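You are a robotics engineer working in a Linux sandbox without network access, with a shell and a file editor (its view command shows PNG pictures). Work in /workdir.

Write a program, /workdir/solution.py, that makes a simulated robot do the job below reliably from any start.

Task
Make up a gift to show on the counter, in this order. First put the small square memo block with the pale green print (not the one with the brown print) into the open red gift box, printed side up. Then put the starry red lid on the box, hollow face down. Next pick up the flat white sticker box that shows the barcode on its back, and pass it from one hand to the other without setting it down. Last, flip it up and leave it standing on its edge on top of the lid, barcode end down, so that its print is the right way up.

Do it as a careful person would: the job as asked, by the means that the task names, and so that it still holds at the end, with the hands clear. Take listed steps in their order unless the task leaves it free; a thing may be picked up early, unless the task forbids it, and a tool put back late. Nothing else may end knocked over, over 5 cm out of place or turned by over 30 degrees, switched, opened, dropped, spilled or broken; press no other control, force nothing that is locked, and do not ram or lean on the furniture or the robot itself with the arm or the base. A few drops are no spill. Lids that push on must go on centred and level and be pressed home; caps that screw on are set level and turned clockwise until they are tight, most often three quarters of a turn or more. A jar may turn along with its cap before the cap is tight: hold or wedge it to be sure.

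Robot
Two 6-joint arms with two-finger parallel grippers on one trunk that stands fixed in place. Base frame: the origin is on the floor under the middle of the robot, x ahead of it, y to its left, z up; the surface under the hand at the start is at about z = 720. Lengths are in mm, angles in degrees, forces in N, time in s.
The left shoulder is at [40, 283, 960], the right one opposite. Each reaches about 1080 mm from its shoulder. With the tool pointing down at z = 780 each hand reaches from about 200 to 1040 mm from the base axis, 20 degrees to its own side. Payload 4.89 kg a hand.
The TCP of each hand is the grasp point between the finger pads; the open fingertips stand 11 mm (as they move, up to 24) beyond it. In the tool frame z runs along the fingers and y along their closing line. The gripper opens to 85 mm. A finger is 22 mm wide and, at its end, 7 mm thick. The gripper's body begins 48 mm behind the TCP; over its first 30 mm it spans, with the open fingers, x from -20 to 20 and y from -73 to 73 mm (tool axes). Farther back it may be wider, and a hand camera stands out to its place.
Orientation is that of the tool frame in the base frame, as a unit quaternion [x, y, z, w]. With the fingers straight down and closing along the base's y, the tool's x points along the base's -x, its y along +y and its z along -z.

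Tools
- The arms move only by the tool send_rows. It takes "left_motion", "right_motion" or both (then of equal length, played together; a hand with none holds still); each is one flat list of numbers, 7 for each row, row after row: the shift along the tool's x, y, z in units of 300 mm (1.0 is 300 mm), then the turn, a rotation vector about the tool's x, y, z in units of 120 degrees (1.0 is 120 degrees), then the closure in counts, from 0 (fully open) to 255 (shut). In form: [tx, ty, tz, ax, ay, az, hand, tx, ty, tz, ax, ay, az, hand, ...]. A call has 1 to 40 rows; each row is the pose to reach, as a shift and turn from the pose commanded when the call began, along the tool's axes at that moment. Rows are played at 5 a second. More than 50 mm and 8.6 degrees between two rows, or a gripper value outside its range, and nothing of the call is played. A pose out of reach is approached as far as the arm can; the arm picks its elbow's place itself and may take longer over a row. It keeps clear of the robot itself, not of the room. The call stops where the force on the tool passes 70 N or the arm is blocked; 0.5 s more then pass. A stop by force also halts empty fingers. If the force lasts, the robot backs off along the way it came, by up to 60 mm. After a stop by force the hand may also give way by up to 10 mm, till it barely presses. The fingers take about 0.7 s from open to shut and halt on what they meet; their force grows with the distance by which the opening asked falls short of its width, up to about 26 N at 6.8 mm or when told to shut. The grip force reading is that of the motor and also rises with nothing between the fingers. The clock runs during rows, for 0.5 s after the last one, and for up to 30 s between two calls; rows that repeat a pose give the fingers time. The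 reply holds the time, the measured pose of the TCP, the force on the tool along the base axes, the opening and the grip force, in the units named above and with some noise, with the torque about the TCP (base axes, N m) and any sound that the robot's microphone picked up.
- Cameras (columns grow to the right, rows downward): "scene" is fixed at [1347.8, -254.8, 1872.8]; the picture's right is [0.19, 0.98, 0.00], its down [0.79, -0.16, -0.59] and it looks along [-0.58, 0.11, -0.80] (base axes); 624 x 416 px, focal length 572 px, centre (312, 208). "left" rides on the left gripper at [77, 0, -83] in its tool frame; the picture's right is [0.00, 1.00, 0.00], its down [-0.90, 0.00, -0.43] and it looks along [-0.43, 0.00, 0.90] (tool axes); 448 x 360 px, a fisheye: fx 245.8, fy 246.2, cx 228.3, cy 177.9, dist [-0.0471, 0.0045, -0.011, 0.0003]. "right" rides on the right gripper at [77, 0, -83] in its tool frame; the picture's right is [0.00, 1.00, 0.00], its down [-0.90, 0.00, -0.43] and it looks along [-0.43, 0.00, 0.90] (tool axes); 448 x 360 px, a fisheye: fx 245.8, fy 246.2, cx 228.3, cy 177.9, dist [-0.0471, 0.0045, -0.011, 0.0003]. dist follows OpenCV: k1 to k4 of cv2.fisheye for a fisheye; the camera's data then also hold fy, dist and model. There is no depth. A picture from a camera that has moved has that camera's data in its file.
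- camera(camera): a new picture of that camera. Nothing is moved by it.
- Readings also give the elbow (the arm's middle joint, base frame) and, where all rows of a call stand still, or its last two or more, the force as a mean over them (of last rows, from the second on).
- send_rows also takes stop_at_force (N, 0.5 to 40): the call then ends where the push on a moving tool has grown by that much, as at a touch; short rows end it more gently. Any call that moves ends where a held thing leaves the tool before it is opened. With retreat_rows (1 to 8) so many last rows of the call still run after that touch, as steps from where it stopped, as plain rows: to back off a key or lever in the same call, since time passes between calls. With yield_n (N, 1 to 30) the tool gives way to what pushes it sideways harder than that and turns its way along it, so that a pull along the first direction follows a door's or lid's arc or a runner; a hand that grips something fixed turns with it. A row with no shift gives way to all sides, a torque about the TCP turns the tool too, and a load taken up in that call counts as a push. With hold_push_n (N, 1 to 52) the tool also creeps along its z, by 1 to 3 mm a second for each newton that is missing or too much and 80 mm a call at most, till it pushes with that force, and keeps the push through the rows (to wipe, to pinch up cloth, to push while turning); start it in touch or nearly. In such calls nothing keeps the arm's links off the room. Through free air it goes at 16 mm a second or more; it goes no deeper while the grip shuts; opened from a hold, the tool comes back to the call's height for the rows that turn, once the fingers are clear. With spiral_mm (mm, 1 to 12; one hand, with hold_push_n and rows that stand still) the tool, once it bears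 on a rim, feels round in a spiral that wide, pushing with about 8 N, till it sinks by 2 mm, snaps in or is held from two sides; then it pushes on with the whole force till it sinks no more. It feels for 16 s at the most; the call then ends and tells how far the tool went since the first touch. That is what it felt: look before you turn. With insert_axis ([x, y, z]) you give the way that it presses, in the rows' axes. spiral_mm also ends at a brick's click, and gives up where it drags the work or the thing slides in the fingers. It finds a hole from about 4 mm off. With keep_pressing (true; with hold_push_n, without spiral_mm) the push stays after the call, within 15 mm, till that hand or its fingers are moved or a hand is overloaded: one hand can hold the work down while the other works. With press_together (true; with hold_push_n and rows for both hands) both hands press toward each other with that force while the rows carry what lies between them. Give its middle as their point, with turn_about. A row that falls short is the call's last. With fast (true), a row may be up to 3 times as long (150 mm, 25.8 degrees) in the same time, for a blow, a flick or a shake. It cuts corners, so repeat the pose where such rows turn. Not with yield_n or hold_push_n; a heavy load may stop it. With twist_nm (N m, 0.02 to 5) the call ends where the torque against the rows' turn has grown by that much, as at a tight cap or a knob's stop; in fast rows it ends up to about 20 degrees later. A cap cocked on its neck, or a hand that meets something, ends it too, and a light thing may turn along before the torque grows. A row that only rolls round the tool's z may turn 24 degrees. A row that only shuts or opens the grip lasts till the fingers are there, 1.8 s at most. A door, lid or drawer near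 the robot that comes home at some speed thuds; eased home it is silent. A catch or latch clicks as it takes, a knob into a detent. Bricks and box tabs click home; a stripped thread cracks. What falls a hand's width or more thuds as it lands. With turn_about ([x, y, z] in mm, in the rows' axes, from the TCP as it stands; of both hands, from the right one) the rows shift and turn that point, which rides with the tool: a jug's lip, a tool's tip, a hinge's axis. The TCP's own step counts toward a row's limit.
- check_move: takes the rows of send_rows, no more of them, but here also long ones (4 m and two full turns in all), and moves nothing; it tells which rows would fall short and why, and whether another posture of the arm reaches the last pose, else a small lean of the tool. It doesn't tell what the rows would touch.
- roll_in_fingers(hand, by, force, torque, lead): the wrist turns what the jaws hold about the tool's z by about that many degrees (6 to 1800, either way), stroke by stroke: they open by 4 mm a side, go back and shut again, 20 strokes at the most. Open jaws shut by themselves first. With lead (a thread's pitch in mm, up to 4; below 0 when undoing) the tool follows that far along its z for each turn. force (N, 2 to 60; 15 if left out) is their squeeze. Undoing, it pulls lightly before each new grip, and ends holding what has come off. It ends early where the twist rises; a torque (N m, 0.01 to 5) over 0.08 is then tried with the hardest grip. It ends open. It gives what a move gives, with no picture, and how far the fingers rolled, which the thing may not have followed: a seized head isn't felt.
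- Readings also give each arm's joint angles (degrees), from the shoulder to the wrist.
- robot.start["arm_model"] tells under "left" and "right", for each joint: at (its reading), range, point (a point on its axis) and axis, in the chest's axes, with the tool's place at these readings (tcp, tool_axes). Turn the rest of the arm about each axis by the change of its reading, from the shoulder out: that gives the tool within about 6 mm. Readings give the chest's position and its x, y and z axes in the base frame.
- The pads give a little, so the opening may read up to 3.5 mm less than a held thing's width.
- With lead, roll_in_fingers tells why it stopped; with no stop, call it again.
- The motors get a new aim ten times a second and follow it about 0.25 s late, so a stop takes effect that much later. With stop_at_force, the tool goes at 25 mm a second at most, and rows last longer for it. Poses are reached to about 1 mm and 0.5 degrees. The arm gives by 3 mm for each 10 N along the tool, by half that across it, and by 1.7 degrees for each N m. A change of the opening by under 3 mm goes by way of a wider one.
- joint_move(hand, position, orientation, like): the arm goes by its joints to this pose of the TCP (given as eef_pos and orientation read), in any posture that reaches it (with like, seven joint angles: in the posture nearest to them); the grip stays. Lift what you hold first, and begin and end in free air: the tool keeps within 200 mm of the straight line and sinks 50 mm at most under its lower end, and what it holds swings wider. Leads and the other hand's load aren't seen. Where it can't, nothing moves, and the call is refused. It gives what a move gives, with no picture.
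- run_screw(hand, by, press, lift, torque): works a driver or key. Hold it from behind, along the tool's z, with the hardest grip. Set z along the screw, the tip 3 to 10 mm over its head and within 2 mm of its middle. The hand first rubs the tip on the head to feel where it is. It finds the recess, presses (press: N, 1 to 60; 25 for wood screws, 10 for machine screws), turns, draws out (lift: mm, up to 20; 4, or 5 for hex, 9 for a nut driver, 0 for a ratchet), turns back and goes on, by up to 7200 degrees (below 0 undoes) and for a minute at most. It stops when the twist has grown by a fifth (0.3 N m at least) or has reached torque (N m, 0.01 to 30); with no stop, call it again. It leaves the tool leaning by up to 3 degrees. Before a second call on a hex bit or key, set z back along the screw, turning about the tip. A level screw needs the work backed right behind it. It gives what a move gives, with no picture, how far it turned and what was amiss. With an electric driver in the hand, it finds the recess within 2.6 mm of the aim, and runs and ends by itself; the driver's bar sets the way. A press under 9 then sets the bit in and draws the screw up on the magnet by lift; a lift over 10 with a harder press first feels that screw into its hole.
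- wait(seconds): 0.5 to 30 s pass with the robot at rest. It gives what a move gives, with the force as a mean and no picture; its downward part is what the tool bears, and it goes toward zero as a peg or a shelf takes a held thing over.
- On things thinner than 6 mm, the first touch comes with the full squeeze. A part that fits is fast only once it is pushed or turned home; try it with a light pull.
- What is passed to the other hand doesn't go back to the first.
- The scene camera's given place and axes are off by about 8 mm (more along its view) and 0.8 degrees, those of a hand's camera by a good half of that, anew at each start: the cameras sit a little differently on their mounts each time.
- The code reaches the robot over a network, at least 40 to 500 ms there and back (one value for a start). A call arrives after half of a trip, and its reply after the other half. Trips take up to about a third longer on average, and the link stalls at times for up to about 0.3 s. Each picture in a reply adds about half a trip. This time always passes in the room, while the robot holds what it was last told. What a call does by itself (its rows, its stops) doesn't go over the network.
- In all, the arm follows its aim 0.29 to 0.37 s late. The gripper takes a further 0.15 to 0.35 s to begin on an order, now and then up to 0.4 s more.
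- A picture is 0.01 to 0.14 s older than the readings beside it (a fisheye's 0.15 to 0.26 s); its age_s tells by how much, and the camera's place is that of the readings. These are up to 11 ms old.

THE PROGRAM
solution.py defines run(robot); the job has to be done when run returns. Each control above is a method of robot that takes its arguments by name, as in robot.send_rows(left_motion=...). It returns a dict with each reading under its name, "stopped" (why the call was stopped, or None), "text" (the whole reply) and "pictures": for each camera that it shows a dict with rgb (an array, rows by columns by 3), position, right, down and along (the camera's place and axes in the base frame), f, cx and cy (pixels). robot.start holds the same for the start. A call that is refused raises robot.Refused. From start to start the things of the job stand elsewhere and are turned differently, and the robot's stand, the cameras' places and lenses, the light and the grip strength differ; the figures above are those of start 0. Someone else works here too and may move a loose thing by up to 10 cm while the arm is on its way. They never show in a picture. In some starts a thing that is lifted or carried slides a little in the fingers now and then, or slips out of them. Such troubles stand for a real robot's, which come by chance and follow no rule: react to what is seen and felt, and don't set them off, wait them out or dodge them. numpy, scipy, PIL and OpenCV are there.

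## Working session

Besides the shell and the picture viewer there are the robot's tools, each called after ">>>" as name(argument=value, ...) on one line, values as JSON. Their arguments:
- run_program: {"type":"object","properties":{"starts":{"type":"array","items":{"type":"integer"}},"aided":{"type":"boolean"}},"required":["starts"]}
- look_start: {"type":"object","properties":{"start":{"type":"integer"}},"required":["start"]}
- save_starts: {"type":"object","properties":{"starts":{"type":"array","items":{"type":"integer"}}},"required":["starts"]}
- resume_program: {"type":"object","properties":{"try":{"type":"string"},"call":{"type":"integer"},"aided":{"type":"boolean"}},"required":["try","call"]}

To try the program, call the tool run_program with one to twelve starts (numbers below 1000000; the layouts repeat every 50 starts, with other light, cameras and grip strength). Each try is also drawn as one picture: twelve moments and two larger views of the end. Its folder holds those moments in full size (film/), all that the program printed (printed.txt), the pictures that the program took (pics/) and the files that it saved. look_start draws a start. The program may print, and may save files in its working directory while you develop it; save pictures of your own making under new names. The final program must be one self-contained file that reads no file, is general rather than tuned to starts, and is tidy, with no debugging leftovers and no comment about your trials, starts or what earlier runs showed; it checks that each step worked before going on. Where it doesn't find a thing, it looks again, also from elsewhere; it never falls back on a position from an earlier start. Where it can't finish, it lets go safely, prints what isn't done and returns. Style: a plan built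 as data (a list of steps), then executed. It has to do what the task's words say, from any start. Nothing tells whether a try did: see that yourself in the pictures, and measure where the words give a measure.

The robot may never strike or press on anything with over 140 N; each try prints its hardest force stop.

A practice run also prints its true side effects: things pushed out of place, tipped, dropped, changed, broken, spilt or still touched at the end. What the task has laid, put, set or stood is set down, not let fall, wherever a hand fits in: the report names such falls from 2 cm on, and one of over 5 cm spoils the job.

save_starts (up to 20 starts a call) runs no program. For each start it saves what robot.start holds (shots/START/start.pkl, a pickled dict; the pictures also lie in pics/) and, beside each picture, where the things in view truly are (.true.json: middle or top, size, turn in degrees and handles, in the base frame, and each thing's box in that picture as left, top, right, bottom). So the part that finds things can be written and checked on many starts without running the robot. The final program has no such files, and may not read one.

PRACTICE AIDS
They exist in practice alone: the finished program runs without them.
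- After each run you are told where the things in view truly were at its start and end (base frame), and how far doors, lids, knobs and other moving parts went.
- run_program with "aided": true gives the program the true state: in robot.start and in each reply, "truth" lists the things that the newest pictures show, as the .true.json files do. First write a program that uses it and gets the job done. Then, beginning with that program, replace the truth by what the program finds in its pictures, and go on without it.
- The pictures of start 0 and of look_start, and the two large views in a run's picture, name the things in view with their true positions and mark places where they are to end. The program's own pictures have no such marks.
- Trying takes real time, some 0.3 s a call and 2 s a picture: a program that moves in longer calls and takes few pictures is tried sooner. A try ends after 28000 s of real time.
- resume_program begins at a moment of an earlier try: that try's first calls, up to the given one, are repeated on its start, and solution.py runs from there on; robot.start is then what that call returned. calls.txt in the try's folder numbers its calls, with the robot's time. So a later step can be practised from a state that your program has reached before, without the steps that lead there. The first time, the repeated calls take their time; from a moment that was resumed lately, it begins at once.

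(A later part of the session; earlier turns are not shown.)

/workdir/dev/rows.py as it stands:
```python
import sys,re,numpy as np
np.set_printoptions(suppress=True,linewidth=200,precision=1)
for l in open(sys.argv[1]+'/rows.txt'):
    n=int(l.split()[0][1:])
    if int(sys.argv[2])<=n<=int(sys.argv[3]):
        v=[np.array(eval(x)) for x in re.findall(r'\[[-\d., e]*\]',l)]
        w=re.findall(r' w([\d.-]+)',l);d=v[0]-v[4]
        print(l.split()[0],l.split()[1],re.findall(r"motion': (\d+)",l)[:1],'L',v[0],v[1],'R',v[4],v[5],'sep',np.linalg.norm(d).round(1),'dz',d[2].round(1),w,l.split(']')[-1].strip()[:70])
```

```bash
cd /workdir && sed -n 1,200p runs/021_start11/log.txt | awk '{print substr($0,1,330)}' | sed -n 1,90p
```

```text
   0.0 #0 r0 ===== find the things on the counter 
   5.3 #4 r13    truth left memo block [814.0, -154.0, 731.0] -38.0 0; ift box lid [650.0, -420.0, 730.0] -90.0 0; ed gift box [669.0, -97.0, 750.0] -64.0 0; sticker box [591.0, 180.0, 729.0] -90.0 90
   5.3 #5 r16    truth right memo block [814.0, -154.0, 731.0] -38.0 0; ift box lid [650.0, -420.0, 730.0] -90.0 0; ed gift box [669.0, -97.0, 750.0] -64.0 0; sticker box [591.0, 180.0, 729.0] -90.0 90
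   9.9 #8 r24    truth left memo block [814.0, -154.0, 731.0] -38.0 0; ift box lid [650.0, -420.0, 730.0] -90.0 0; ed gift box [669.0, -97.0, 750.0] -64.0 0; sticker box [591.0, 180.0, 729.0] -90.0 90
   9.9 #9 r28    truth right memo block [814.0, -154.0, 731.0] -38.0 0; ift box lid [650.0, -420.0, 730.0] -90.0 0; ed gift box [669.0, -97.0, 750.0] -64.0 0; sticker box [591.0, 180.0, 729.0] -90.0 90
  14.2 #12 r37    truth left memo block [814.0, -154.0, 731.0] -38.0 0; ift box lid [650.0, -420.0, 730.0] -90.0 0; ed gift box [669.0, -97.0, 750.0] -64.0 0; sticker box [591.0, 180.0, 729.0] -90.0 90; memo block [1028.0, -280.0, 731.0] -86.0 0
  14.2 #13 r39    truth right memo block [814.0, -154.0, 731.0] -38.0 0; ift box lid [650.0, -420.0, 730.0] -90.0 0; ed gift box [669.0, -97.0, 750.0] -64.0 0; sticker box [591.0, 180.0, 729.0] -90.0 90; memo block [1028.0, -280.0, 731.0] -86.0 0
  19.3 #16 r50    truth left memo block [814.0, -154.0, 731.0] -38.0 0; ift box lid [650.0, -420.0, 730.0] -90.0 0; ed gift box [669.0, -97.0, 750.0] -64.0 0; sticker box [591.0, 180.0, 729.0] -90.0 90
  19.3 #17 r53    truth right memo block [814.0, -154.0, 731.0] -38.0 0; ift box lid [650.0, -420.0, 730.0] -90.0 0; ed gift box [669.0, -97.0, 750.0] -64.0 0; sticker box [591.0, 180.0, 729.0] -90.0 90
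  26.2 #20 r67    truth left memo block [814.0, -154.0, 731.0] -38.0 0; ift box lid [650.0, -420.0, 730.0] -90.0 0; ed gift box [669.0, -97.0, 750.0] -64.0 0; sticker box [591.0, 180.0, 729.0] -90.0 90
  26.2 #21 r70    truth right memo block [814.0, -154.0, 731.0] -38.0 0; ift box lid [650.0, -420.0, 730.0] -90.0 0; ed gift box [669.0, -97.0, 750.0] -64.0 0; sticker box [591.0, 180.0, 729.0] -90.0 90
  31.2 #24 r80    truth left memo block [814.0, -154.0, 731.0] -38.0 0; ift box lid [650.0, -420.0, 730.0] -90.0 0; ed gift box [669.0, -97.0, 750.0] -64.0 0; sticker box [591.0, 180.0, 729.0] -90.0 90; memo block [1028.0, -280.0, 731.0] -86.0 0
  31.2 #25 r82    truth right memo block [814.0, -154.0, 731.0] -38.0 0; ift box lid [650.0, -420.0, 730.0] -90.0 0; ed gift box [669.0, -97.0, 750.0] -64.0 0; sticker box [591.0, 180.0, 729.0] -90.0 90; memo block [1028.0, -280.0, 731.0] -86.0 0
  38.1 #28 r94    truth scene memo block [814.0, -154.0, 731.0] -38.0 0; ift box lid [650.0, -420.0, 730.0] -90.0 0; ed gift box [669.0, -97.0, 750.0] -64.0 0; sticker box [591.0, 180.0, 729.0] -90.0 90
  38.1 #28 r164 ===== put the memo block into the gift box {lid:[[650.2, -420.3, 730.0] h89.8 z[0.0, 0.0, 1.0]],gift box:[[668.5, -96.8, 750.0] h115.9 z[0.0, 0.0, 1.0]],sticker box:[[590.2, 180.1, 729.0] h0.1 z[0.0, 0.0, 1.0]],memo block:[[813.8, -154.2, 731.0] h52.2 z[0.0, 0.0, 1.0]]}
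  38.1 #28 r164 find_lost  -> None
  38.1 #28 r167 easiest take the memo block -> Move(0.37,put,memo block,{'right': ('[[0.0, 0.0, 9.3] h180.0 z[0.0, 0.0, -1.0]]', 74.0)},[[668.5, -96.8, 733.0] h15.9 z[0.0, 0.0, 1.0]])
  38.1 #29 r211 route right 0.00 34 0.00
  72.4 #30 r218 travel  right [[813.8, -154.2, 850.3] h-127.8 z[0.0, 0.0, -1.0]] 85.00 -> None
  73.5 #32 r222    truth right memo block [814.0, -154.0, 731.0] -38.0 0; ift box lid [650.0, -420.0, 730.0] -90.0 0; ed gift box [669.0, -97.0, 750.0] -64.0 0; sticker box [591.0, 180.0, 729.0] -90.0 90; memo block [1028.0, -280.0, 731.0] -86.0 0
  73.5 #33 r224    truth scene memo block [814.0, -154.0, 731.0] -38.0 0; ift box lid [650.0, -420.0, 730.0] -90.0 0; ed gift box [669.0, -97.0, 750.0] -64.0 0; sticker box [591.0, 180.0, 729.0] -90.0 90; memo block [1028.0, -280.0, 731.0] -86.0 0
  73.5 #33 r224 locate  memo block [right] -> True [[813.9, -152.6, 731.0] h52.2 z[0.0, 0.0, 1.0]]
  73.5 #33 r224 glance  memo block [right] -> True
  78.5 #35 r231 feel_way  {right:[[813.9, -152.6, 740.3] h-127.8 z[0.0, 0.0, -1.0]]} -> None
  81.4 #37 r237 grasp  right memo block [[813.9, -152.6, 731.0] h52.2 z[0.0, 0.0, 1.0]] -> None
  83.8 #38 r243 find_lost  -> None
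  83.8 #39 r247 route right 0.00 17 0.08
  83.8 #40 r253 STOP stopped in row 10 (right hand): the held thing left the tool; the commanded pose is now the measured one
  87.1 #40 r253 !! travel  right [[669.5, -96.4, 825.1] h-144.0 z[0.0, -0.0, -1.0]] -> stopped in row 10 (right hand): the held thing left the tool; the commanded pose is now the measured one
  91.3 #42 r260 recover  -> None
  91.3 #43 r263 route right 0.00 33 1.03
  96.4 #44 r270 travel  right [[420.0, -470.0, 1080.0] h180.0 z[0.0, 0.0, -1.0]] 85.00 -> None
  96.4 #45 r272 route left 0.00 48 0.00
 102.7 #46 r281 travel  left [[690.7, -143.9, 1015.8] h20.0 z[0.16, 0.06, -0.98]] 85.00 -> None
 103.9 #48 r286    truth left memo block [814.0, -156.0, 731.0] -38.0 0; ift box lid [650.0, -420.0, 730.0] -90.0 0; ed gift box [669.0, -97.0, 750.0] -64.0 0; sticker box [591.0, 180.0, 729.0] -90.0 90
 103.9 #49 r288 route left 0.00 48 0.00
 110.5 #50 r298 travel  left [[420.0, 470.0, 1080.0] h180.0 z[0.0, 0.0, -1.0]] 85.00 -> None
 110.5 #51 r300 route right 0.00 35 0.00
 115.3 #52 r307 travel  right [[731.1, -74.0, 1015.8] h-80.0 z[0.03, -0.17, -0.98]] 85.00 -> None
 116.5 #54 r312    truth right memo block [814.0, -156.0, 731.0] -38.0 0; ift box lid [650.0, -420.0, 730.0] -90.0 0; ed gift box [669.0, -97.0, 750.0] -64.0 0; sticker box [591.0, 180.0, 729.0] -90.0 90
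 116.5 #55 r314 route right 0.00 35 0.00
 121.7 #56 r322 travel  right [[420.0, -470.0, 1080.0] h180.0 z[0.0, 0.0, -1.0]] 85.00 -> None
 122.8 #58 r326    truth scene memo block [814.0, -156.0, 731.0] -38.0 0; ift box lid [650.0, -420.0, 730.0] -90.0 0; ed gift box [669.0, -97.0, 750.0] -64.0 0; sticker box [591.0, 180.0, 729.0] -90.0 90
 122.8 #58 r327 locate  memo block [left,right,scene] -> True [[813.9, -155.9, 731.0] h52.5 z[0.0, 0.0, 1.0]]
 122.8 #58 r327 locate  memo block [left,right,scene] -> True [[813.9, -155.9, 731.0] h52.5 z[0.0, 0.0, 1.0]]
 122.8 #58 r327 find_lost  -> None
 122.8 #58 r328 easiest take the memo block -> Move(0.38,put,memo block,{'right': ('[[0.0, 0.0, 9.3] h-0.0 z[0.0, 0.0, -1.0]]', 74.0)},[[668.5, -96.8, 733.0] h-164.1 z[0.0, 0.0, 1.0]])
 122.8 #59 r333 route right 0.00 35 0.00
 130.7 #60 r341 travel  right [[813.9, -155.9, 850.3] h52.5 z[0.0, 0.0, -1.0]] 85.00 -> None
 131.8 #62 r345    truth right memo block [814.0, -156.0, 731.0] -38.0 0; ift box lid [650.0, -420.0, 730.0] -90.0 0; ed gift box [669.0, -97.0, 750.0] -64.0 0; sticker box [591.0, 180.0, 729.0] -90.0 90; memo block [1028.0, -280.0, 731.0] -86.0 0
 131.8 #63 r347    truth scene memo block [814.0, -156.0, 731.0] -38.0 0; ift box lid [650.0, -420.0, 730.0] -90.0 0; ed gift box [669.0, -97.0, 750.0] -64.0 0; sticker box [591.0, 180.0, 729.0] -90.0 90; memo block [1028.0, -280.0, 731.0] -86.0 0
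 131.8 #63 r347 locate  memo block [right] -> True [[814.4, -156.5, 731.0] h52.7 z[0.0, 0.0, 1.0]]
 131.8 #63 r347 glance  memo block [right] -> True
 136.8 #65 r355 feel_way  {right:[[814.4, -156.5, 740.3] h52.7 z[0.0, 0.0, -1.0]]} -> None
 139.6 #67 r361 grasp  right memo block [[814.4, -156.5, 731.0] h52.7 z[0.0, 0.0, 1.0]] -> None
 146.4 #70 r374 recover  -> None
 146.4 #71 r376 route right 0.00 35 1.09
 152.1 #72 r385 travel  right [[420.0, -470.0, 1080.0] h180.0 z[0.0, 0.0, -1.0]] 85.00 -> None
 152.1 #73 r387 route left 0.00 52 0.00
 158.8 #74 r398 travel  left [[675.5, -205.8, 980.6] h20.0 z[0.47, 0.17, -0.87]] 85.00 -> None
 159.9 #76 r402    truth left memo block [814.0, -160.0, 731.0] -34.0 0; ift box lid [650.0, -420.0, 730.0] -90.0 0; ed gift box [669.0, -97.0, 750.0] -64.0 0; sticker box [591.0, 180.0, 729.0] -90.0 90; memo block [1028.0, -280.0, 731.0] -86.0 0
 159.9 #77 r405 route left 0.00 52 0.00
 166.6 #78 r416 travel  left [[420.0, 470.0, 1080.0] h180.0 z[0.0, 0.0, -1.0]] 85.00 -> None
 166.6 #79 r418 route right 0.00 37 0.00
 172.0 #80 r426 travel  right [[787.3, -109.9, 1015.8] h-60.0 z[0.09, -0.15, -0.98]] 85.00 -> None
 173.1 #82 r430    truth right memo block [814.0, -160.0, 731.0] -34.0 0; ift box lid [650.0, -420.0, 730.0] -90.0 0; ed gift box [669.0, -97.0, 750.0] -64.0 0; sticker box [591.0, 180.0, 729.0] -90.0 90; memo block [1028.0, -280.0, 731.0] -86.0 0
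 173.1 #83 r432 route right 0.00 36 0.00
 178.7 #84 r439 travel  right [[420.0, -470.0, 1080.0] h180.0 z[0.0, 0.0, -1.0]] 85.00 -> None
 179.8 #86 r442    truth scene memo block [814.0, -160.0, 731.0] -34.0 0; ift box lid [650.0, -420.0, 730.0] -90.0 0; ed gift box [669.0, -97.0, 750.0] -64.0 0; sticker box [591.0, 180.0, 729.0] -90.0 90
 179.8 #86 r444 locate  memo block [left,right,scene] -> True [[813.4, -159.7, 731.0] h55.9 z[0.0, 0.0, 1.0]]
 179.8 #86 r444 locate  memo block [left,right,scene] -> True [[813.4, -159.7, 731.0] h55.9 z[0.0, 0.0, 1.0]]
 179.8 #86 r444 find_lost  -> None
 179.8 #86 r446 easiest take the memo block -> Move(0.38,put,memo block,{'right': ('[[0.0, 0.0, 9.3] h-90.0 z[0.0, 0.0, -1.0]]', 74.0)},[[668.5, -96.8, 733.0] h-74.1 z[0.0, 0.0, 1.0]])
 179.8 #87 r451 route right 0.00 40 0.00
 187.8 #88 r459 travel  right [[813.4, -159.7, 850.3] h-34.1 z[0.0, 0.0, -1.0]] 85.00 -> None
 188.9 #90 r463    truth right memo block [814.0, -160.0, 731.0] -34.0 0; ift box lid [650.0, -420.0, 730.0] -90.0 0; ed gift box [669.0, -97.0, 750.0] -64.0 0; sticker box [591.0, 180.0, 729.0] -90.0 90; memo block [1028.0, -280.0, 731.0] -86.0 0
 188.9 #91 r464    truth scene memo block [814.0, -160.0, 731.0] -34.0 0; ift box lid [650.0, -420.0, 730.0] -90.0 0; ed gift box [669.0, -97.0, 750.0] -64.0 0; sticker box [591.0, 180.0, 729.0] -90.0 90; memo block [1028.0, -280.0, 731.0] -86.0 0
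 188.9 #91 r464 locate  memo block [right] -> True [[812.7, -159.6, 731.0] h55.8 z[0.0, 0.0, 1.0]]
 188.9 #91 r464 glance  memo block [right] -> True
 194.2 #93 r473 feel_way  {right:[[812.7, -159.6, 740.3] h-34.2 z[0.0, 0.0, -1.0]]} -> None
 196.8 #95 r479 grasp  right memo block [[812.7, -159.6, 731.0] h55.8 z[0.0, 0.0, 1.0]] -> None
 199.1 #96 r485 find_lost  -> None
 199.1 #97 r489 route right 0.03 56 0.08
 199.1 #98 r497 STOP stopped in row 14 (right hand): the held thing left the tool; the commanded pose is now the measured one
 199.1 #98 r497 SOUND : thud
stopped in row 14 (right hand): the held thing left t
 203.4 #98 r497 !! travel  right [[667.7, -97.6, 827.0] h-164.1 z[0.0, -0.0, -1.0]] -> stopped in row 14 (right hand): the held thing left the tool; the commanded pose is now the measured one
 207.3 #100 r504 recover  -> None
 207.3 #101 r506 route right 0.00 36 1.03
 213.2 #102 r514 travel  right [[420.0, -470.0, 1080.0] h180.0 z[0.0, 0.0, -1.0]] 85.00 -> None
```

```bash
cd /workdir && ls runs/021_start11 runs/021_start11/* | head -40; python dev/rows.py runs/021_start11 155 185
```

```text
runs/021_start11/calls.txt
runs/021_start11/film.png
runs/021_start11/log.txt
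runs/021_start11/pics.pkl
runs/021_start11/printed.txt
runs/021_start11/rows.txt
runs/021_start11/scene.pkl
runs/021_start11/solution.py

runs/021_start11:
calls.txt
film
film.png
log.txt
pics
pics.pkl
printed.txt
rows.txt
scene.pkl
solution.py

runs/021_start11/film:
00_0s.png
01_68s.png
02_103s.png
03_152s.png
04_213s.png
05_295s.png
06_370s.png
07_534s.png
08_575s.png
09_693s.png
10_778s.png
11_807s.png

runs/021_start11/pics:
000_left.json
000_left.png
000_right.json
000_right.png
#155 318.3 ['8'] L [ 417.   470.2 1086.7] [0.3 0.  0.5] R [ 813.7 -160.3  816.4] [-0.1  1.  -0.5] sep 792.4 dz 270.3 ['85.2', '69.8'] 
#157 326.6 ['31'] L [ 417.1  470.2 1086.7] [-0.4 -0.9  0.1] R [667.6 -95.7 826. ] [-0.3 -0.4 -1.4] sep 671.5 dz 260.7 ['85.2', '69.8'] 
#158 327.7 [] L [ 417.1  470.2 1086.7] [ 0.3 -0.1  0.3] R [667.5 -95.7 826.1] [ 1.1  0.8 -1. ] sep 671.5 dz 260.6 ['85.2', '69.8'] 
#161 329.5 ['3'] L [ 417.   470.2 1086.7] [ 0.  -0.1  0.3] R [667.8 -94.3 819.4] [ 0.3 -1.  -1.5] sep 673.1 dz 267.3 ['85.2', '69.8'] 
#162 333.1 ['16'] L [ 417.   470.2 1086.7] [-0.3 -0.3  0.5] R [672.1 -93.2 765. ] [ 1.5 -0.4  4.7] sep 697.1 dz 321.7 ['85.2', '58.5'] stopped in row 15 (right hand): the force on the tool changed by as mu
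#163 335.1 ['6'] L [ 417.   470.2 1086.7] [0.2 0.  0.6] R [666.1 -95.3 817.4] [ 0.4 -0.2 -0.3] sep 674.1 dz 269.3 ['85.2', '58.5'] 
#164 336.7 ['1'] L [ 417.   470.2 1086.7] [0.8 1.  0. ] R [665.3 -95.3 817.2] [-0.5  0.   0.2] sep 673.8 dz 269.5 ['85.2', '78.1'] 
#165 339.1 ['8'] L [ 417.   470.2 1086.7] [0.2 0.4 0.9] R [664.7 -95.  888.5] [ 0.4  0.1 -0.1] sep 648.1 dz 198.2 ['85.2', '78.1'] 
#167 344.3 ['18'] L [ 417.   470.2 1086.7] [0.  0.4 0.8] R [ 424.5 -471.  1081.1] [-0.1 -1.2  0.4] sep 941.2 dz 5.6 ['85.2', '85.3'] 
#169 350.4 ['22'] L [ 625.  -129.6 1019. ] [-0.2 -0.3  0.1] R [ 424.4 -471.1 1081.1] [-0.4  0.4 -0.4] sep 400.9 dz -62.1 ['85.2', '85.3'] 
#170 351.5 [] L [ 625.  -129.5 1018.9] [0.2 0.4 0.2] R [ 424.6 -470.9 1081.1] [-0.1  0.1  0.4] sep 400.7 dz -62.2 ['85.2', '85.3'] 
#173 357.7 ['22'] L [ 423.5  471.  1077.4] [-0.1 -0.3  0.4] R [ 424.6 -470.9 1081.1] [0.8 0.  0. ] sep 941.9 dz -3.7 ['85.2', '85.3'] 
#175 362.7 ['17'] L [ 423.6  471.1 1077.4] [-0.8  0.6  0. ] R [ 658.8  -45.7 1016.4] [ 0.7 -0.1  0.7] sep 571.1 dz 61.0 ['85.2', '85.3'] 
#176 363.8 [] L [ 423.6  471.  1077.4] [-1.3 -0.6  0.3] R [ 658.6  -45.8 1016.3] [ 0.6 -0.2  0.7] sep 571.0 dz 61.1 ['85.2', '85.3'] 
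#179 368.9 ['17'] L [ 423.6  470.9 1077.4] [-0.8 -0.1 -0.3] R [ 418.5 -469.5 1079.1] [-0.4 -1.1  0.4] sep 940.4 dz -1.7 ['85.2', '85.3'] 
#180 370.1 [] L [ 423.6  470.9 1077.4] [ 0.  -1.  -0.7] R [ 418.7 -469.4 1079.1] [-0.5 -0.4  0. ] sep 940.3 dz -1.7 ['85.2', '85.3'] 
#182 372.7 ['3'] L [ 422.9  469.3 1099.4] [ 0.   0.2 -0.4] R [ 418.  -468.5 1099.9] [-0.1  0.7  0.6] sep 937.8 dz -0.5 ['85.2', '85.3'] 
#183 375.3 ['9'] L [ 537.1  258.2 1150.8] [-0.1  0.   0.3] R [ 539.6 -260.2 1150.4] [ 0.2  0.9 -0.7] sep 518.4 dz 0.4 ['85.2', '85.3'] 
#184 376.4 [] L [ 537.1  258.4 1150.8] [-0.3 -0.6  0.2] R [ 539.6 -260.3 1150.4] [ 0.   0.  -0.4] sep 518.7 dz 0.4 ['85.2', '85.3'] 
```

```bash
cd /workdir && grep -v "route\|truth" runs/021_start11/log.txt | awk '{print substr($0,1,260)}' | sed -n 45,110p; grep "truth" runs/021_start11/log.txt | awk '{print $2,$5,$8,$9,$10,$11,$12}' | sed -n 20,70p | column -c 200
```

```text
 199.1 #98 r497 SOUND : thud
stopped in row 14 (right hand): the held thing left t
 203.4 #98 r497 !! travel  right [[667.7, -97.6, 827.0] h-164.1 z[0.0, -0.0, -1.0]] -> stopped in row 14 (right hand): the held thing left the tool; the commanded pose is now the measured one
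 207.3 #100 r504 recover  -> None
 213.2 #102 r514 travel  right [[420.0, -470.0, 1080.0] h180.0 z[0.0, 0.0, -1.0]] 85.00 -> None
 219.8 #104 r525 travel  left [[655.5, -202.3, 980.6] h20.0 z[0.47, 0.17, -0.87]] 85.00 -> None
 227.5 #108 r541 travel  left [[420.0, 470.0, 1080.0] h180.0 z[0.0, 0.0, -1.0]] 85.00 -> None
 232.6 #110 r551 travel  right [[784.4, -100.1, 1015.8] h-80.0 z[0.03, -0.17, -0.98]] 85.00 -> None
 238.9 #114 r565 travel  right [[420.0, -470.0, 1080.0] h180.0 z[0.0, 0.0, -1.0]] 85.00 -> None
 240.2 #116 r569 locate  memo block [left,right,scene] -> True [[815.1, -159.2, 731.0] h55.9 z[0.0, 0.0, 1.0]]
 240.2 #116 r569 locate  memo block [left,right,scene] -> True [[815.1, -159.2, 731.0] h55.9 z[0.0, 0.0, 1.0]]
 240.2 #116 r569 find_lost  -> None
 240.2 #116 r571 easiest take the memo block -> Move(0.38,put,memo block,{'right': ('[[0.0, 0.0, 9.3] h90.0 z[0.0, 0.0, -1.0]]', 74.0)},[[668.5, -96.8, 733.0] h105.9 z[0.0, 0.0, 1.0]])
 247.4 #118 r583 travel  right [[815.1, -159.2, 850.3] h145.9 z[0.0, 0.0, -1.0]] 85.00 -> None
 248.5 #121 r589 locate  memo block [right] -> True [[816.2, -158.8, 731.0] h56.0 z[0.0, 0.0, 1.0]]
 248.5 #121 r589 glance  memo block [right] -> True
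 253.6 #123 r597 feel_way  {right:[[816.2, -158.8, 740.3] h146.0 z[0.0, 0.0, -1.0]]} -> None
 256.2 #125 r603 grasp  right memo block [[816.2, -158.8, 731.0] h56.0 z[0.0, 0.0, 1.0]] -> None
 256.2 #126 r607 STOP stopped in row 8 (right hand): the held thing left the tool; the commanded pose is now the measured one
 262.6 #128 r614 recover  -> None
 268.1 #130 r624 travel  right [[420.0, -470.0, 1080.0] h180.0 z[0.0, 0.0, -1.0]] 85.00 -> None
 274.6 #132 r635 travel  left [[676.5, -206.6, 980.6] h20.0 z[0.47, 0.17, -0.87]] 85.00 -> None
 282.3 #136 r652 travel  left [[420.0, 470.0, 1080.0] h180.0 z[0.0, 0.0, -1.0]] 85.00 -> None
 287.2 #138 r663 travel  right [[805.4, -104.4, 1015.8] h-80.0 z[0.03, -0.17, -0.98]] 85.00 -> None
 293.6 #142 r677 travel  right [[420.0, -470.0, 1080.0] h180.0 z[0.0, 0.0, -1.0]] 85.00 -> None
 294.6 #144 r682 locate  memo block [left,right,scene] -> True [[814.2, -158.9, 731.0] h56.1 z[0.0, 0.0, 1.0]]
 294.6 #144 r682 find_lost  -> None
 294.6 #144 r683 easiest take the memo block -> Move(0.38,put,memo block,{'right': ('[[0.0, 0.0, 9.3] h-90.0 z[0.0, 0.0, -1.0]]', 74.0)},[[668.5, -96.8, 733.0] h-74.1 z[0.0, 0.0, 1.0]])
 306.8 #147 r705 travel  right [[814.2, -158.9, 850.3] h-33.9 z[0.0, 0.0, -1.0]] 85.00 -> None
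 307.9 #150 r710 locate  memo block [right] -> True [[813.3, -158.6, 731.0] h56.1 z[0.0, 0.0, 1.0]]
 307.9 #150 r711 glance  memo block [right] -> True
 313.3 #152 r720 feel_way  {right:[[813.3, -158.6, 740.3] h-33.9 z[0.0, 0.0, -1.0]]} -> None
 315.9 #154 r727 grasp  right memo block [[813.3, -158.6, 731.0] h56.1 z[0.0, 0.0, 1.0]] -> None
 318.3 #155 r733 find_lost  -> None
 326.6 #157 r758 travel  right [[668.7, -95.5, 828.0] h-164.3 z[-0.0, -0.0, -1.0]] -> None
 327.7 #160 r765 locate  gift box [right] -> True [[669.2, -95.4, 750.0] h115.9 z[0.0, 0.0, 1.0]]
 327.7 #160 r765 glance  gift box [right] -> True
 335.1 #163 r782 !! touch_down  right [[669.4, -94.2, 743.0] h-164.3 z[-0.0, -0.0, -1.0]] 20 -> the right hand found no footing where it was expected
 339.1 #165 r789 recover  -> None
 344.3 #167 r799 travel  right [[420.0, -470.0, 1080.0] h180.0 z[0.0, 0.0, -1.0]] 85.00 -> None
 350.4 #169 r811 travel  left [[625.6, -130.4, 1015.8] h40.0 z[0.13, 0.11, -0.98]] 85.00 -> None
 357.7 #173 r825 travel  left [[420.0, 470.0, 1080.0] h180.0 z[0.0, 0.0, -1.0]] 85.00 -> None
 362.7 #175 r833 travel  right [[656.8, -44.6, 1015.8] h-80.0 z[0.03, -0.17, -0.98]] 85.00 -> None
 368.9 #179 r847 travel  right [[420.0, -470.0, 1080.0] h180.0 z[0.0, 0.0, -1.0]] 85.00 -> None
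 370.1 #181 r852 locate  memo block [left,right,scene] -> False [[666.0, -96.5, 731.0] h-74.1 z[0.0, 0.0, 1.0]]
 370.1 #181 r853 locate  memo block [left,right,scene] -> False [[666.0, -96.5, 731.0] h-74.1 z[0.0, 0.0, 1.0]]
 408.9 #209 r988 locate  memo block [left,right,scene,left,right,left] -> True [[670.3, -97.7, 731.0] h17.5 z[0.0, 0.0, 1.0]]
 408.9 #209 r988 find_lost  -> None
 443.4 #211 r1029 travel  right [[659.7, -41.5, 944.8] h-80.0 z[0.03, -0.17, -0.98]] 85.00 -> None
 444.5 #213 r1033 locate  gift box [right] -> True [[667.6, -96.2, 750.0] h116.0 z[0.0, 0.0, 1.0]]
 444.5 #213 r1033 ===== put the lid on the gift box {lid:[[650.2, -420.3, 730.0] h89.8 z[0.0, 0.0, 1.0]],gift box:[[667.6, -96.2, 750.0] h116.0 z[0.0, 0.0, 1.0]],sticker box:[[590.2, 180.1, 729.0] h0.1 z[0.0, 0.0, 1.0]]}
 444.5 #213 r1033 find_lost  -> None
 447.3 #215 r1037 travel  right [[658.0, -41.5, 914.8] h-80.0 z[0.03, -0.17, -0.98]] 85.00 -> None
 453.5 #219 r1048 travel  right [[420.0, -470.0, 1080.0] h180.0 z[0.0, 0.0, -1.0]] 85.00 -> None
 459.2 #221 r1055 travel  left [[639.9, -144.2, 914.8] h60.0 z[0.09, 0.15, -0.98]] 85.00 -> None
 460.3 #223 r1058 locate  gift box [right,left] -> True [[668.4, -97.0, 750.0] h115.9 z[0.0, 0.0, 1.0]]
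 466.3 #225 r1067 travel  left [[420.0, 470.0, 1080.0] h180.0 z[0.0, 0.0, -1.0]] 85.00 -> None
 466.3 #225 r1070 easiest bring the lid to the box -> Move(0.23,put,lid,{'left': ('[[100.9, 0.0, 7.1] h180.0 z[-0.31, 0.0, -0.95]]', 85.0), 'right': ('[[-100.9, 0.0, 7.1] h-0.0 z[0.31, -0.0, -0.95]]', 85.0)},[[668.4, -97.0, 772.0] h115.9 z[0.0, 0.0, 1.0]])
 474.4 #227 r1082 travel  right [[649.8, -521.2, 812.1] h89.8 z[0.0, 0.31, -0.95]] 85.00 -> None
 481.3 #229 r1092 travel  left [[650.5, -319.4, 812.1] h-90.2 z[-0.0, -0.31, -0.95]] 85.00 -> None
 482.4 #233 r1098 locate  lid [left,right] -> True [[650.0, -419.5, 730.0] h89.6 z[0.0, 0.0, 1.0]]
 482.4 #233 r1098 glance  lid [left,right] -> True
 487.4 #235 r1105 feel_way  {left:[[650.8, -318.7, 737.1] h-90.4 z[-0.0, -0.31, -0.95]],right:[[649.2, -520.4, 737.1] h89.6 z[0.0, 0.31, -0.95]]} -> None
 488.5 #238 r1110 confirm  lid [left,right] -> None
 493.1 #240 r1118 squeezed [[-0.8, -0.9, -1.7, -0.2, -0.4, -0.2],[-0.7, -0.6, -0.6, 0.0, 0.3, -0.1]]
 532.4 #258 r1196 in hand [-0.0, -0.1, -0.0, 0.0, -0.0, -0.0] fit(s=0.54,f=13,n=95)bash: column: command not found
```

```bash
cd /workdir && cat runs/021_start11/printed.txt; tail -30 runs/021_start11/calls.txt; python dev/rows.py runs/021_start11 34 42;  python dev/rows.py runs/021_start11 64 70; python dev/rows.py runs/021_start11 92 99; python dev/rows.py runs/021_start11 120 127;  python dev/rows.py runs/021_start11 150 155
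```

```text
put the memo block into the gift box: stopped in row 10 (right hand): the held thing left the tool; the commanded pose is now the measured one
put the memo block into the gift box: the memo block is not in the right hand
put the memo block into the gift box: stopped in row 14 (right hand): the held thing left the tool; the commanded pose is now the measured one
put the memo block into the gift box: stopped in row 8 (right hand): the held thing left the tool; the commanded pose is now the measured one
put the memo block into the gift box: the right hand found no footing where it was expected
The gift is made up.
348 756.5 s check_move
349 762.4 s send_rows
350 763.0 s check_move
351 771.8 s send_rows
352 773.6 s send_rows
353 774.2 s check_move
354 778.4 s send_rows
355 779.5 s wait
356 779.6 s camera
357 779.8 s camera
358 781.0 s wait
359 781.1 s camera
360 781.3 s camera
361 783.2 s send_rows
362 785.6 s send_rows
363 787.8 s send_rows
364 789.0 s wait
365 789.1 s camera
366 790.8 s send_rows
367 793.6 s send_rows
368 794.3 s check_move
369 797.7 s send_rows
370 798.1 s check_move
371 799.9 s send_rows
372 801.2 s wait
373 801.3 s camera
374 801.5 s camera
375 801.6 s camera
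376 802.2 s check_move
377 807.0 s send_rows
#34 75.9 ['6'] L [ 421.8  470.2 1081.6] [0.4 0.  0.1] R [ 816.3 -153.9  774.4] [-0.5 -0.2 -0.1] sep 799.7 dz 307.2 ['85.2', '85.2'] 
#35 78.5 ['9'] L [ 421.8  470.2 1081.6] [0.1 0.5 0.5] R [ 814.8 -152.1  737.9] [-0.3 -0.5 -0.3] sep 812.3 dz 343.7 ['85.2', '85.2'] 
#36 80.2 ['1'] L [ 421.8  470.2 1081.6] [0.5 0.  1.1] R [ 814.9 -152.1  738.1] [-0.4 -0.3 -0.5] sep 812.3 dz 343.5 ['85.2', '70.1'] 
#37 81.4 ['2'] L [ 421.8  470.2 1081.6] [ 0.2  0.7 -0.3] R [ 814.8 -152.   738.1] [1.6 0.8 0.4] sep 812.1 dz 343.5 ['85.2', '70.1'] 
#38 83.8 ['8'] L [ 421.8  470.2 1081.6] [-0.3 -0.2 -0.1] R [ 813.5 -151.9  815.1] [ 0.   0.3 -1. ] sep 782.0 dz 266.5 ['85.2', '70.1'] 
#40 87.1 ['12'] L [ 421.7  470.1 1081.6] [ 0.  -0.1 -0.2] R [ 741.1 -125.4  858. ] [ 0.9 -0.4 -0.1] sep 711.8 dz 223.6 ['85.2', '58.7'] stopped in row 10 (right hand): the held thing left the tool; the comm
#41 88.9 ['1'] L [ 421.9  470.2 1081.6] [-0.4 -1.1  0.1] R [ 742.6 -125.7  859.5] [ 0.8 -0.7 -0.5] sep 712.2 dz 222.1 ['85.2', '79.3'] 
#42 91.3 ['8'] L [ 421.8  470.2 1081.6] [-0.7 -0.3  0.6] R [ 743.  -125.8  930.4] [ 0.1 -0.7 -0.9] sep 693.7 dz 151.2 ['85.2', '79.3'] 
#64 134.2 ['6'] L [ 425.6  468.7 1078.1] [-0.3 -0.5  0.1] R [ 815.1 -154.5  774.4] [-0.3  0.2  0.4] sep 795.2 dz 303.7 ['85.2', '85.4'] 
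#65 136.8 ['9'] L [ 425.6  468.7 1078. ] [-0.4 -0.3  0.4] R [ 814.7 -157.   740.3] [-1.   0.3 -0.9] sep 810.5 dz 337.7 ['85.2', '85.4'] 
#66 138.4 ['1'] L [ 425.6  468.7 1078.1] [-0.5 -0.8  0.4] R [ 814.7 -156.9  740.5] [-0.1  0.   0.5] sep 810.4 dz 337.6 ['85.2', '69.9'] 
#67 139.6 ['2'] L [ 425.6  468.7 1078. ] [ 0.   0.5 -0.2] R [ 814.7 -156.9  740.5] [ 0.3 -0.3  0.6] sep 810.4 dz 337.5 ['85.2', '69.9'] 
#68 142.1 ['8'] L [ 425.6  468.7 1078. ] [ 0.3  0.2 -0.6] R [ 813.9 -156.   815.2] [-0.8  0.8  0.5] sep 781.1 dz 262.8 ['85.2', '58.3'] 
#69 143.9 ['1'] L [ 425.6  468.7 1078. ] [-0.4  0.2 -0.2] R [ 814.  -156.   815.3] [ 0.5 -0.9 -0.4] sep 781.1 dz 262.7 ['85.2', '78.6'] 
#70 146.4 ['8'] L [ 425.6  468.7 1078. ] [ 0.6 -0.2  0.8] R [ 814.  -157.6  885.7] [-0.8 -0.3 -0.1] sep 761.6 dz 192.3 ['85.2', '78.6'] 
#92 191.3 ['6'] L [ 420.3  469.2 1080.5] [-0.3  0.5  0.5] R [ 811.7 -158.1  777.9] [ 0.  -0.1  0.4] sep 798.9 dz 302.6 ['85.2', '85.1'] 
#93 194.2 ['10'] L [ 420.3  469.2 1080.5] [ 0.  -0.2 -0.3] R [ 813.8 -159.6  740.7] [ 0.  -0.2 -0.1] sep 815.9 dz 339.8 ['85.2', '85.1'] 
#94 195.6 ['1'] L [ 420.4  469.2 1080.5] [ 0.1 -0.2  0.1] R [ 813.9 -159.7  740. ] [-0.4 -0.3  0.9] sep 816.3 dz 340.5 ['85.2', '70.1'] 
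#95 196.8 ['2'] L [ 420.4  469.2 1080.5] [-0.6  0.4  0. ] R [ 813.9 -159.7  740. ] [ 0.1 -0.4  0.4] sep 816.3 dz 340.5 ['85.2', '70.1'] 
#96 199.1 ['8'] L [ 420.4  469.2 1080.5] [ 0.   0.1 -0.1] R [ 812.8 -158.2  816.6] [-0.9 -0.3 -0.8] sep 785.7 dz 263.9 ['85.2', '70.1'] 
#98 203.4 ['38'] L [ 420.6  469.  1080.4] [0.  0.2 0.2] R [ 794.7 -152.5  996. ] [-0.1  0.2 -0.4] sep 730.3 dz 84.4 ['85.2', '58.4'] stopped in row 14 (right hand): the held thing left the tool; the comm
#99 204.8 ['1'] L [ 420.4  469.2 1080.5] [ 0.6 -0.8  1.2] R [ 795.  -151.3  997.5] [ 0.  -0.7  0.1] sep 729.5 dz 83.0 ['85.2', '78.7'] 
#122 250.8 ['6'] L [ 419.2  470.  1080.2] [0.2 0.5 0.2] R [ 817.7 -159.1  776.7] [ 0.8 -0.4  0.3] sep 804.2 dz 303.5 ['85.2', '85.2'] 
#123 253.6 ['10'] L [ 419.2  469.9 1080.2] [-0.1  0.2 -0.4] R [ 814.7 -158.4  740.6] [ 0.1  0.1 -0.4] sep 816.4 dz 339.6 ['85.2', '85.2'] 
#124 255.0 ['1'] L [ 419.2  470.  1080.2] [0.  1.  0.2] R [ 815.2 -159.5  740.6] [0.1 0.6 1. ] sep 817.6 dz 339.6 ['85.2', '70.0'] 
#125 256.2 ['2'] L [ 419.2  470.  1080.2] [ 0.2 -0.2  0.5] R [ 815.2 -159.5  740.6] [0.4 0.8 0.3] sep 817.6 dz 339.6 ['85.2', '70.0'] 
#126 258.6 ['8'] L [ 419.4  469.9 1080.1] [ 1.8  0.3 -0.2] R [ 813.6 -157.   808.3] [-0.1 -0.1 -0.2] sep 788.8 dz 271.8 ['85.2', '58.4'] stopped in row 8 (right hand): the held thing left the tool; the comma
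#127 260.2 ['1'] L [ 419.2  469.9 1080.2] [-0.3  0.1  0.6] R [ 813.4 -156.9  808.7] [ 0.  -0.3  0. ] sep 788.7 dz 271.5 ['85.2', '78.5'] 
#151 310.5 ['6'] L [ 417.   470.2 1086.7] [-0.1  0.9  0.1] R [ 813.5 -157.   777.2] [0.  0.3 0.6] sep 804.0 dz 309.5 ['85.2', '85.3'] 
#152 313.3 ['10'] L [ 417.   470.2 1086.7] [ 0.  -0.9  0.4] R [ 812.3 -159.3  740.8] [-0.1  0.3  0.3] sep 819.9 dz 345.9 ['85.2', '85.3'] 
#153 314.7 ['1'] L [ 417.   470.2 1086.7] [-0.1  0.5  0.6] R [ 812.3 -159.3  741. ] [0.1 0.7 0.3] sep 819.8 dz 345.7 ['85.2', '69.8'] 
#154 315.9 ['2'] L [ 417.   470.2 1086.7] [ 0.1  1.4 -0.4] R [ 812.3 -159.3  741. ] [0.1 0.4 1.2] sep 819.8 dz 345.7 ['85.2', '69.8'] 
#155 318.3 ['8'] L [ 417.   470.2 1086.7] [0.3 0.  0.5] R [ 813.7 -160.3  816.4] [-0.1  1.  -0.5] sep 792.4 dz 270.3 ['85.2', '69.8'] 
```

```bash
cd /workdir && for d in runs/021_start* runs/019_start*; do echo -n "$d "; grep -o "w\(69\|70\)\.[0-9] g[0-9.]*" $d/rows.txt | sort | uniq -c | sort -rn | head -2 | tr '\n' ' '; grep -c "left the tool\|not in the" $d/printed.txt; done; grep -l "memo.*left the tool\|memo block is not in" runs/*/printed.txt
```

```text
runs/021_start11       2 w70.1 g40.8       2 w69.8 g41.0 4
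runs/021_start22       3 w70.2 g34.6       2 w70.2 g34.9 0
runs/021_start23       3 w70.3 g25.6       2 w70.3 g25.4 0
runs/021_start24       2 w70.1 g29.7       2 w70.1 g29.5 0
runs/021_start25       3 w70.2 g40.7       2 w70.2 g40.9 0
runs/021_start26       2 w69.7 g30.2       2 w69.7 g29.8 0
runs/021_start27       2 w70.1 g34.5       1 w70.1 g35.1 0
runs/021_start28       2 w70.3 g22.9       1 w70.3 g23.2 0
runs/021_start29       1 w70.0 g42.4       1 w70.0 g42.1 0
runs/019_start11       2 w70.3 g40.9       2 w70.3 g40.6 0
runs/019_start13       2 w70.0 g22.1       2 w70.0 g21.7 0
runs/019_start16       2 w70.1 g42.3       1 w70.1 g43.3 0
runs/019_start19       2 w69.9 g29.5       1 w69.9 g30.2 0
runs/019_start20       1 w70.0 g44.2       1 w70.0 g44.1 0
runs/019_start21       2 w70.2 g37.0       2 w70.2 g36.7 0
runs/019_start22       3 w69.9 g35.1       2 w69.9 g34.7 0
runs/019_start24       1 w70.1 g30.1       1 w70.1 g29.3 1
runs/014_start0/printed.txt
runs/016_start17/printed.txt
runs/019_start24/printed.txt
runs/021_start11/printed.txt
```

```bash
cd /workdir && python dev/sm.py runs/021_start27; grep -v "truth" runs/021_start27/log.txt | awk '{print substr($0,1,300)}' | sed -n '/===== pick up the sticker/,$p'
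```

```text
== runs/021_start27
<mem put 0.3> | <gif nudge 3.4> | #79 MOVED memo block [-29.0, 27.0, 0.0] y-165.0 t0 | #79 MOVED ed gift box [-29.0, 28.0, 0.0] y-175.0 t0 | <lid put 2.1> | #94 MOVED ift box lid [41.0, 82.0, 0.0] y-109.0 t0 | <lid put 1.0> | sq 2.5 -0.8 -0.1 -0.2 | in hand [0 -0.3 0 0 0 0] (s=0.94,f=22,n=82) | lay -4.00 [-0.8 0.7 | <clo press 0.0> | proud -1.97 | <sti slide 5.2> | #200 MOVED sticker box [-66.0, 82.0, 0.0] y-93.0 t90 | <sti slide 4.7> | #218 MOVED sticker box [5.0, 42.0, 0.0] y-92.0 t90 | <sti slide 4.7> | #234 MOVED sticker box [-1.0, 22.0, 0.0] y-92.0 t90 | <sti slide 4.5> | #250 MOVED sticker box [0.0, 21.0, 0.0] y-93.0 t90 | <sti pinch 1.4> | <sti pass 1.1> | #266 route l 6.11 | follow [-0.3 -0.7 0 0 0 -0.7] (s=1.00,f=65,n=145) | <sti pass 1.1> | follow [6.9 -8.5 0 0 0 -9.2] (s=0.86,f=50,n=155) | stands [0 0.1 1 -1.1 0 0] (s=0.87,f=90,n=252)
 381.1 #183 r916 ===== pick up the sticker box {sticker box:[[589.0, 229.6, 729.0] h0.1 z[0.0, 0.0, 1.0]],closed box:[[600.0, -33.6, 751.0] h-174.9 z[0.0, 0.0, 1.0]]}
 381.1 #183 r916 find_lost  -> None
 381.1 #183 r918 easiest take the sticker box -> Move(5.24,slide,sticker box,{'right': ('[[0.0, 0.0, 28.0] h-45.0 z[0.0, 0.0, -1.0]]', 60.0)},[[526.3, 309.0, 729.0] h0.1 z[0.0, 0.0, 1.0]])
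 381.1 #184 r922 route left 0.00 35 0.00
 388.4 #185 r928 travel  left [[420.0, 470.0, 1080.0] h180.0 z[0.0, 0.0, -1.0]] 85.00 -> None
 388.4 #186 r929 route right 0.00 52 0.00
 394.8 #187 r937 travel  right [[589.0, 229.6, 867.0] h-44.9 z[0.0, 0.0, -1.0]] 60.00 -> None
 396.0 #190 r942 locate  sticker box [right] -> True [[590.2, 230.2, 729.0] h0.1 z[0.0, 0.0, 1.0]]
 396.0 #190 r942 glance  sticker box [right] -> True
 403.4 #193 r953 touch_down  right [[590.2, 230.2, 757.0] h-44.9 z[0.0, 0.0, -1.0]] 8 -> None
 404.6 #195 r957 confirm  sticker box [right] -> None
 415.6 #201 r980 locate  sticker box [right] -> True [[523.8, 311.8, 729.0] h-3.2 z[0.0, 0.0, 1.0]]
 415.6 #201 r980 glance  sticker box [right] -> True
 415.6 #201 r980 slide  Move(5.24,slide,sticker box,{'right': ('[[0.0, 0.0, 28.0] h-45.0 z[0.0, 0.0, -1.0]]', 60.0)},[[526.3, 309.0, 729.0] h0.1 z[0.0, 0.0, 1.0]]) -> None
 415.6 #201 r980 find_lost  -> None
 415.6 #201 r982 easiest take the sticker box -> Move(4.77,slide,sticker box,{'left': ('[[0.0, 5.7, 30.2] h-90.0 z[0.0, 0.26, -0.97]]', 60.0)},[[525.6, 391.8, 729.0] h-3.2 z[0.0, 0.0, 1.0]])
 415.6 #202 r986 route right 0.00 57 0.00
 424.9 #203 r994 travel  right [[420.0, -470.0, 1080.0] h180.0 z[0.0, 0.0, -1.0]] 85.00 -> None
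 424.9 #204 r996 route left 0.00 25 0.00
 429.1 #205 r1000 travel  left [[522.5, 289.1, 865.4] h-93.2 z[0.01, 0.26, -0.97]] 60.00 -> None
 430.3 #208 r1005 locate  sticker box [left] -> True [[523.2, 311.9, 729.0] h-3.2 z[0.0, 0.0, 1.0]]
 430.3 #208 r1005 glance  sticker box [left] -> True
 437.6 #211 r1015 touch_down  left [[523.5, 317.6, 759.2] h-93.2 z[0.01, 0.26, -0.97]] 8 -> None
 438.8 #213 r1019 confirm  sticker box [left] -> None
 448.8 #219 r1038 locate  sticker box [left] -> True [[528.3, 353.7, 729.0] h-2.5 z[0.0, 0.0, 1.0]]
 448.8 #219 r1038 glance  sticker box [left] -> False
 448.8 #219 r1038 slide  Move(4.77,slide,sticker box,{'left': ('[[0.0, 5.7, 30.2] h-90.0 z[0.0, 0.26, -0.97]]', 60.0)},[[525.6, 391.8, 729.0] h-3.2 z[0.0, 0.0, 1.0]]) -> None
 448.8 #219 r1038 find_lost  -> None
 448.8 #219 r1040 easiest take the sticker box -> Move(4.76,slide,sticker box,{'left': ('[[0.0, 5.7, 30.2] h-90.0 z[0.0, 0.26, -0.97]]', 60.0)},[[525.6, 393.7, 729.0] h-2.5 z[0.0, 0.0, 1.0]])
 448.8 #220 r1044 route left 0.00 6 0.00
 454.5 #221 r1046 travel  left [[527.4, 331.0, 865.4] h-92.5 z[0.01, 0.26, -0.97]] 60.00 -> None
 455.6 #224 r1050 locate  sticker box [left] -> True [[528.5, 353.8, 729.0] h-2.4 z[0.0, 0.0, 1.0]]
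 455.6 #224 r1050 glance  sticker box [left] -> True
 462.9 #227 r1059 touch_down  left [[528.7, 359.5, 759.2] h-92.4 z[0.01, 0.26, -0.97]] 8 -> None
 464.0 #229 r1062 confirm  sticker box [left] -> None
 472.4 #235 r1078 locate  sticker box [left] -> True [[528.0, 376.4, 729.0] h-2.4 z[0.0, 0.0, 1.0]]
 472.4 #235 r1078 glance  sticker box [left] -> False
 472.4 #235 r1078 slide  Move(4.76,slide,sticker box,{'left': ('[[0.0, 5.7, 30.2] h-90.0 z[0.0, 0.26, -0.97]]', 60.0)},[[525.6, 393.7, 729.0] h-2.5 z[0.0, 0.0, 1.0]]) -> None
 472.4 #235 r1078 find_lost  -> None
 472.4 #235 r1079 easiest take the sticker box -> Move(4.55,slide,sticker box,{'left': ('[[0.0, 5.7, 30.2] h-90.0 z[0.0, 0.26, -0.97]]', 60.0)},[[525.4, 416.4, 729.0] h-2.4 z[0.0, 0.0, 1.0]])
 472.4 #236 r1083 route left 0.00 5 0.00
 477.6 #237 r1085 travel  left [[527.1, 353.7, 865.4] h-92.4 z[0.01, 0.26, -0.97]] 60.00 -> None
 478.8 #240 r1089 locate  sticker box [left] -> True [[528.0, 376.6, 729.0] h-2.4 z[0.0, 0.0, 1.0]]
 478.8 #240 r1089 glance  sticker box [left] -> True
 486.1 #243 r1097 touch_down  left [[528.3, 382.3, 759.2] h-92.4 z[0.01, 0.26, -0.97]] 8 -> None
 487.3 #245 r1101 confirm  sticker box [left] -> None
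 495.8 #251 r1116 locate  sticker box [left] -> True [[527.9, 397.0, 729.0] h-2.5 z[0.0, 0.0, 1.0]]
 495.8 #251 r1116 glance  sticker box [left] -> False
 495.8 #251 r1116 slide  Move(4.55,slide,sticker box,{'left': ('[[0.0, 5.7, 30.2] h-90.0 z[0.0, 0.26, -0.97]]', 60.0)},[[525.4, 416.4, 729.0] h-2.4 z[0.0, 0.0, 1.0]]) -> None
 495.8 #251 r1116 find_lost  -> None
 495.8 #251 r1118 easiest take the sticker box -> Move(1.47,pinch,sticker box,{'left': ('[[-59.0, 42.0, 0.0] h-135.0 z[0.71, -0.71, 0.0]]', 44.0)},[[527.9, 397.0, 729.0] h-2.5 z[0.0, 0.0, 1.0]])
 495.8 #252 r1127 route left 0.05 69 0.28
 510.5 #253 r1137 travel  left [[426.9, 489.6, 729.0] h-137.5 z[0.68, -0.74, 0.0]] 44.00 -> None
 510.5 #254 r1138 route right 0.00 63 0.00
 518.0 #255 r1147 travel  right [[477.3, 378.6, 963.8] h20.0 z[0.16, 0.06, -0.98]] 85.00 -> None
 519.2 #258 r1151 locate  sticker box [right] -> True [[528.1, 396.6, 729.0] h-2.5 z[0.0, 0.0, 1.0]]
 519.2 #258 r1151 glance  sticker box [right] -> True
 519.2 #259 r1153 route right 0.00 63 0.00
 527.5 #260 r1162 travel  right [[420.0, -470.0, 1080.0] h180.0 z[0.0, 0.0, -1.0]] 85.00 -> None
 532.8 #262 r1168 feel_way  {left:[[471.0, 441.2, 729.0] h-137.5 z[0.68, -0.74, 0.0]]} -> None
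 536.2 #264 r1174 grasp  left sticker box [[528.1, 396.6, 729.0] h-2.5 z[0.0, 0.0, 1.0]] -> None
 538.6 #265 r1179 ===== pass the sticker box to the other hand {closed box:[[600.0, -33.6, 751.0] h-174.9 z[0.0, 0.0, 1.0]]}
 538.6 #265 r1179 find_lost  -> None
 538.6 #265 r1184 easiest pass the sticker box -> Move(1.18,pass,sticker box,{'left': ('[[-58.6, 42.4, 0.0] h-134.9 z[0.71, -0.71, -0.0]]', 44.0), 'right': ('[[-59.0, -21.0, 0.0] h-75.0 z[0.97, 0.26, 0.0]]', 44.0)},[[748.0, 2.1, 930.0] h30.5 z[0.0, 0.0, 1.0]])
 538.6 #266 r1202 route left 6.11 61 6.11
 562.6 #269 r1238 travel  left [[676.0, 8.8, 930.0] h-104.4 z[0.97, -0.25, -0.0]] -> None
 562.6 #270 r1241 route right 0.00 43 0.00
 568.6 #271 r1252 travel  right [[647.5, 85.5, 1132.7] h-40.0 z[0.38, -0.32, -0.87]] 85.00 -> None
 569.8 #274 r1258 follow [-0.3, -0.7, 0.0, 0.0, -0.0, -0.7] fit(s=1.00,f=65,n=145)
 569.8 #274 r1258 follow_sticker  left -> None
 569.8 #274 r1260 easiest pass the sticker box -> Move(1.19,pass,sticker box,{'left': ('[[-58.8, 42.3, 0.0] h-134.2 z[0.72, -0.7, -0.0]]', 44.0), 'right': ('[[-59.0, -21.0, 0.0] h-75.0 z[0.97, 0.26, 0.0]]', 44.0)},[[747.8, 0.6, 930.5] h29.5 z[-0.0, -0.0, 1.0]])
 569.8 #275 r1265 route right 0.00 46 0.26
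 579.8 #277 r1278 travel  right [[660.5, -92.3, 930.3] h-45.5 z[0.71, 0.7, 0.0]] 44.00 -> None
 583.6 #278 r1284 feel_way  {right:[[706.8, -46.7, 930.4] h-45.5 z[0.71, 0.7, 0.0]]} -> None
 587.0 #280 r1289 grasp  right sticker box [[747.8, 0.7, 930.5] h29.5 z[-0.0, -0.0, 1.0]] -> None
 591.0 #282 r1297 ===== stand the sticker box on the lid {closed box:[[600.0, -33.6, 751.0] h-174.9 z[0.0, 0.0, 1.0]]}
 591.0 #282 r1297 find_lost  -> None
 591.0 #283 r1300 route left 0.01 32 0.01
 596.2 #284 r1308 travel  left [[420.0, 470.0, 1080.0] h180.0 z[0.0, 0.0, -1.0]] 85.00 -> None
 596.2 #285 r1310 route right 0.00 37 0.28
 602.5 #286 r1321 travel  right [[578.3, -35.8, 960.5] h-174.8 z[0.26, 0.02, -0.97]] -> None
 602.5 #287 r1323 route left 0.00 26 0.00
 606.9 #288 r1330 travel  left [[570.5, 133.5, 1040.4] h100.0 z[0.12, -0.7, -0.71]] 85.00 -> None
 608.1 #291 r1335 locate  closed box [left] -> True [[600.6, -34.6, 751.0] h-174.9 z[0.0, 0.0, 1.0]]
 608.1 #291 r1335 glance  closed box [left] -> True
 609.9 #294 r1340 follow [6.9, -8.5, 0.0, 0.0, -0.0, -9.2] fit(s=0.86,f=50,n=155)
 609.9 #294 r1340 follow_sticker  right -> None
 617.6 #297 r1352 touch_down  right [[577.0, -36.9, 919.5] h-174.8 z[0.41, 0.04, -0.91]] 20 -> None
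 618.8 #299 r1356 confirm  closed box [left] -> None
 623.6 #302 r1363 route right 0.00 30 0.00
 627.8 #303 r1367 travel  right [[420.0, -470.0, 1080.0] h180.0 z[0.0, 0.0, -1.0]] 85.00 -> None
 627.8 #304 r1369 route left 0.00 4 0.00
 629.8 #305 r1370 travel  left [[571.1, 132.6, 1040.4] h100.0 z[0.12, -0.7, -0.71]] 85.00 -> None
 631.0 #309 r1376 stands [0.0, 0.1, 1.0, -1.1, -0.0, 0.0] fit(s=0.87,f=90,n=252)
 631.0 #309 r1376 ===== take the hands away {closed box:[[600.6, -34.6, 751.0] h-174.9 z[0.0, 0.0, 1.0]],sticker box:[[600.6, -34.6, 856.0] h-84.9 z[0.09, -1.0, 0.0]]}
 631.0 #309 r1376 find_lost  -> None
 631.0 #310 r1378 route left 0.00 26 0.00
 636.4 #311 r1381 travel  left [[420.0, 470.0, 1080.0] h180.0 z[0.0, 0.0, -1.0]] 85.00 -> None
```

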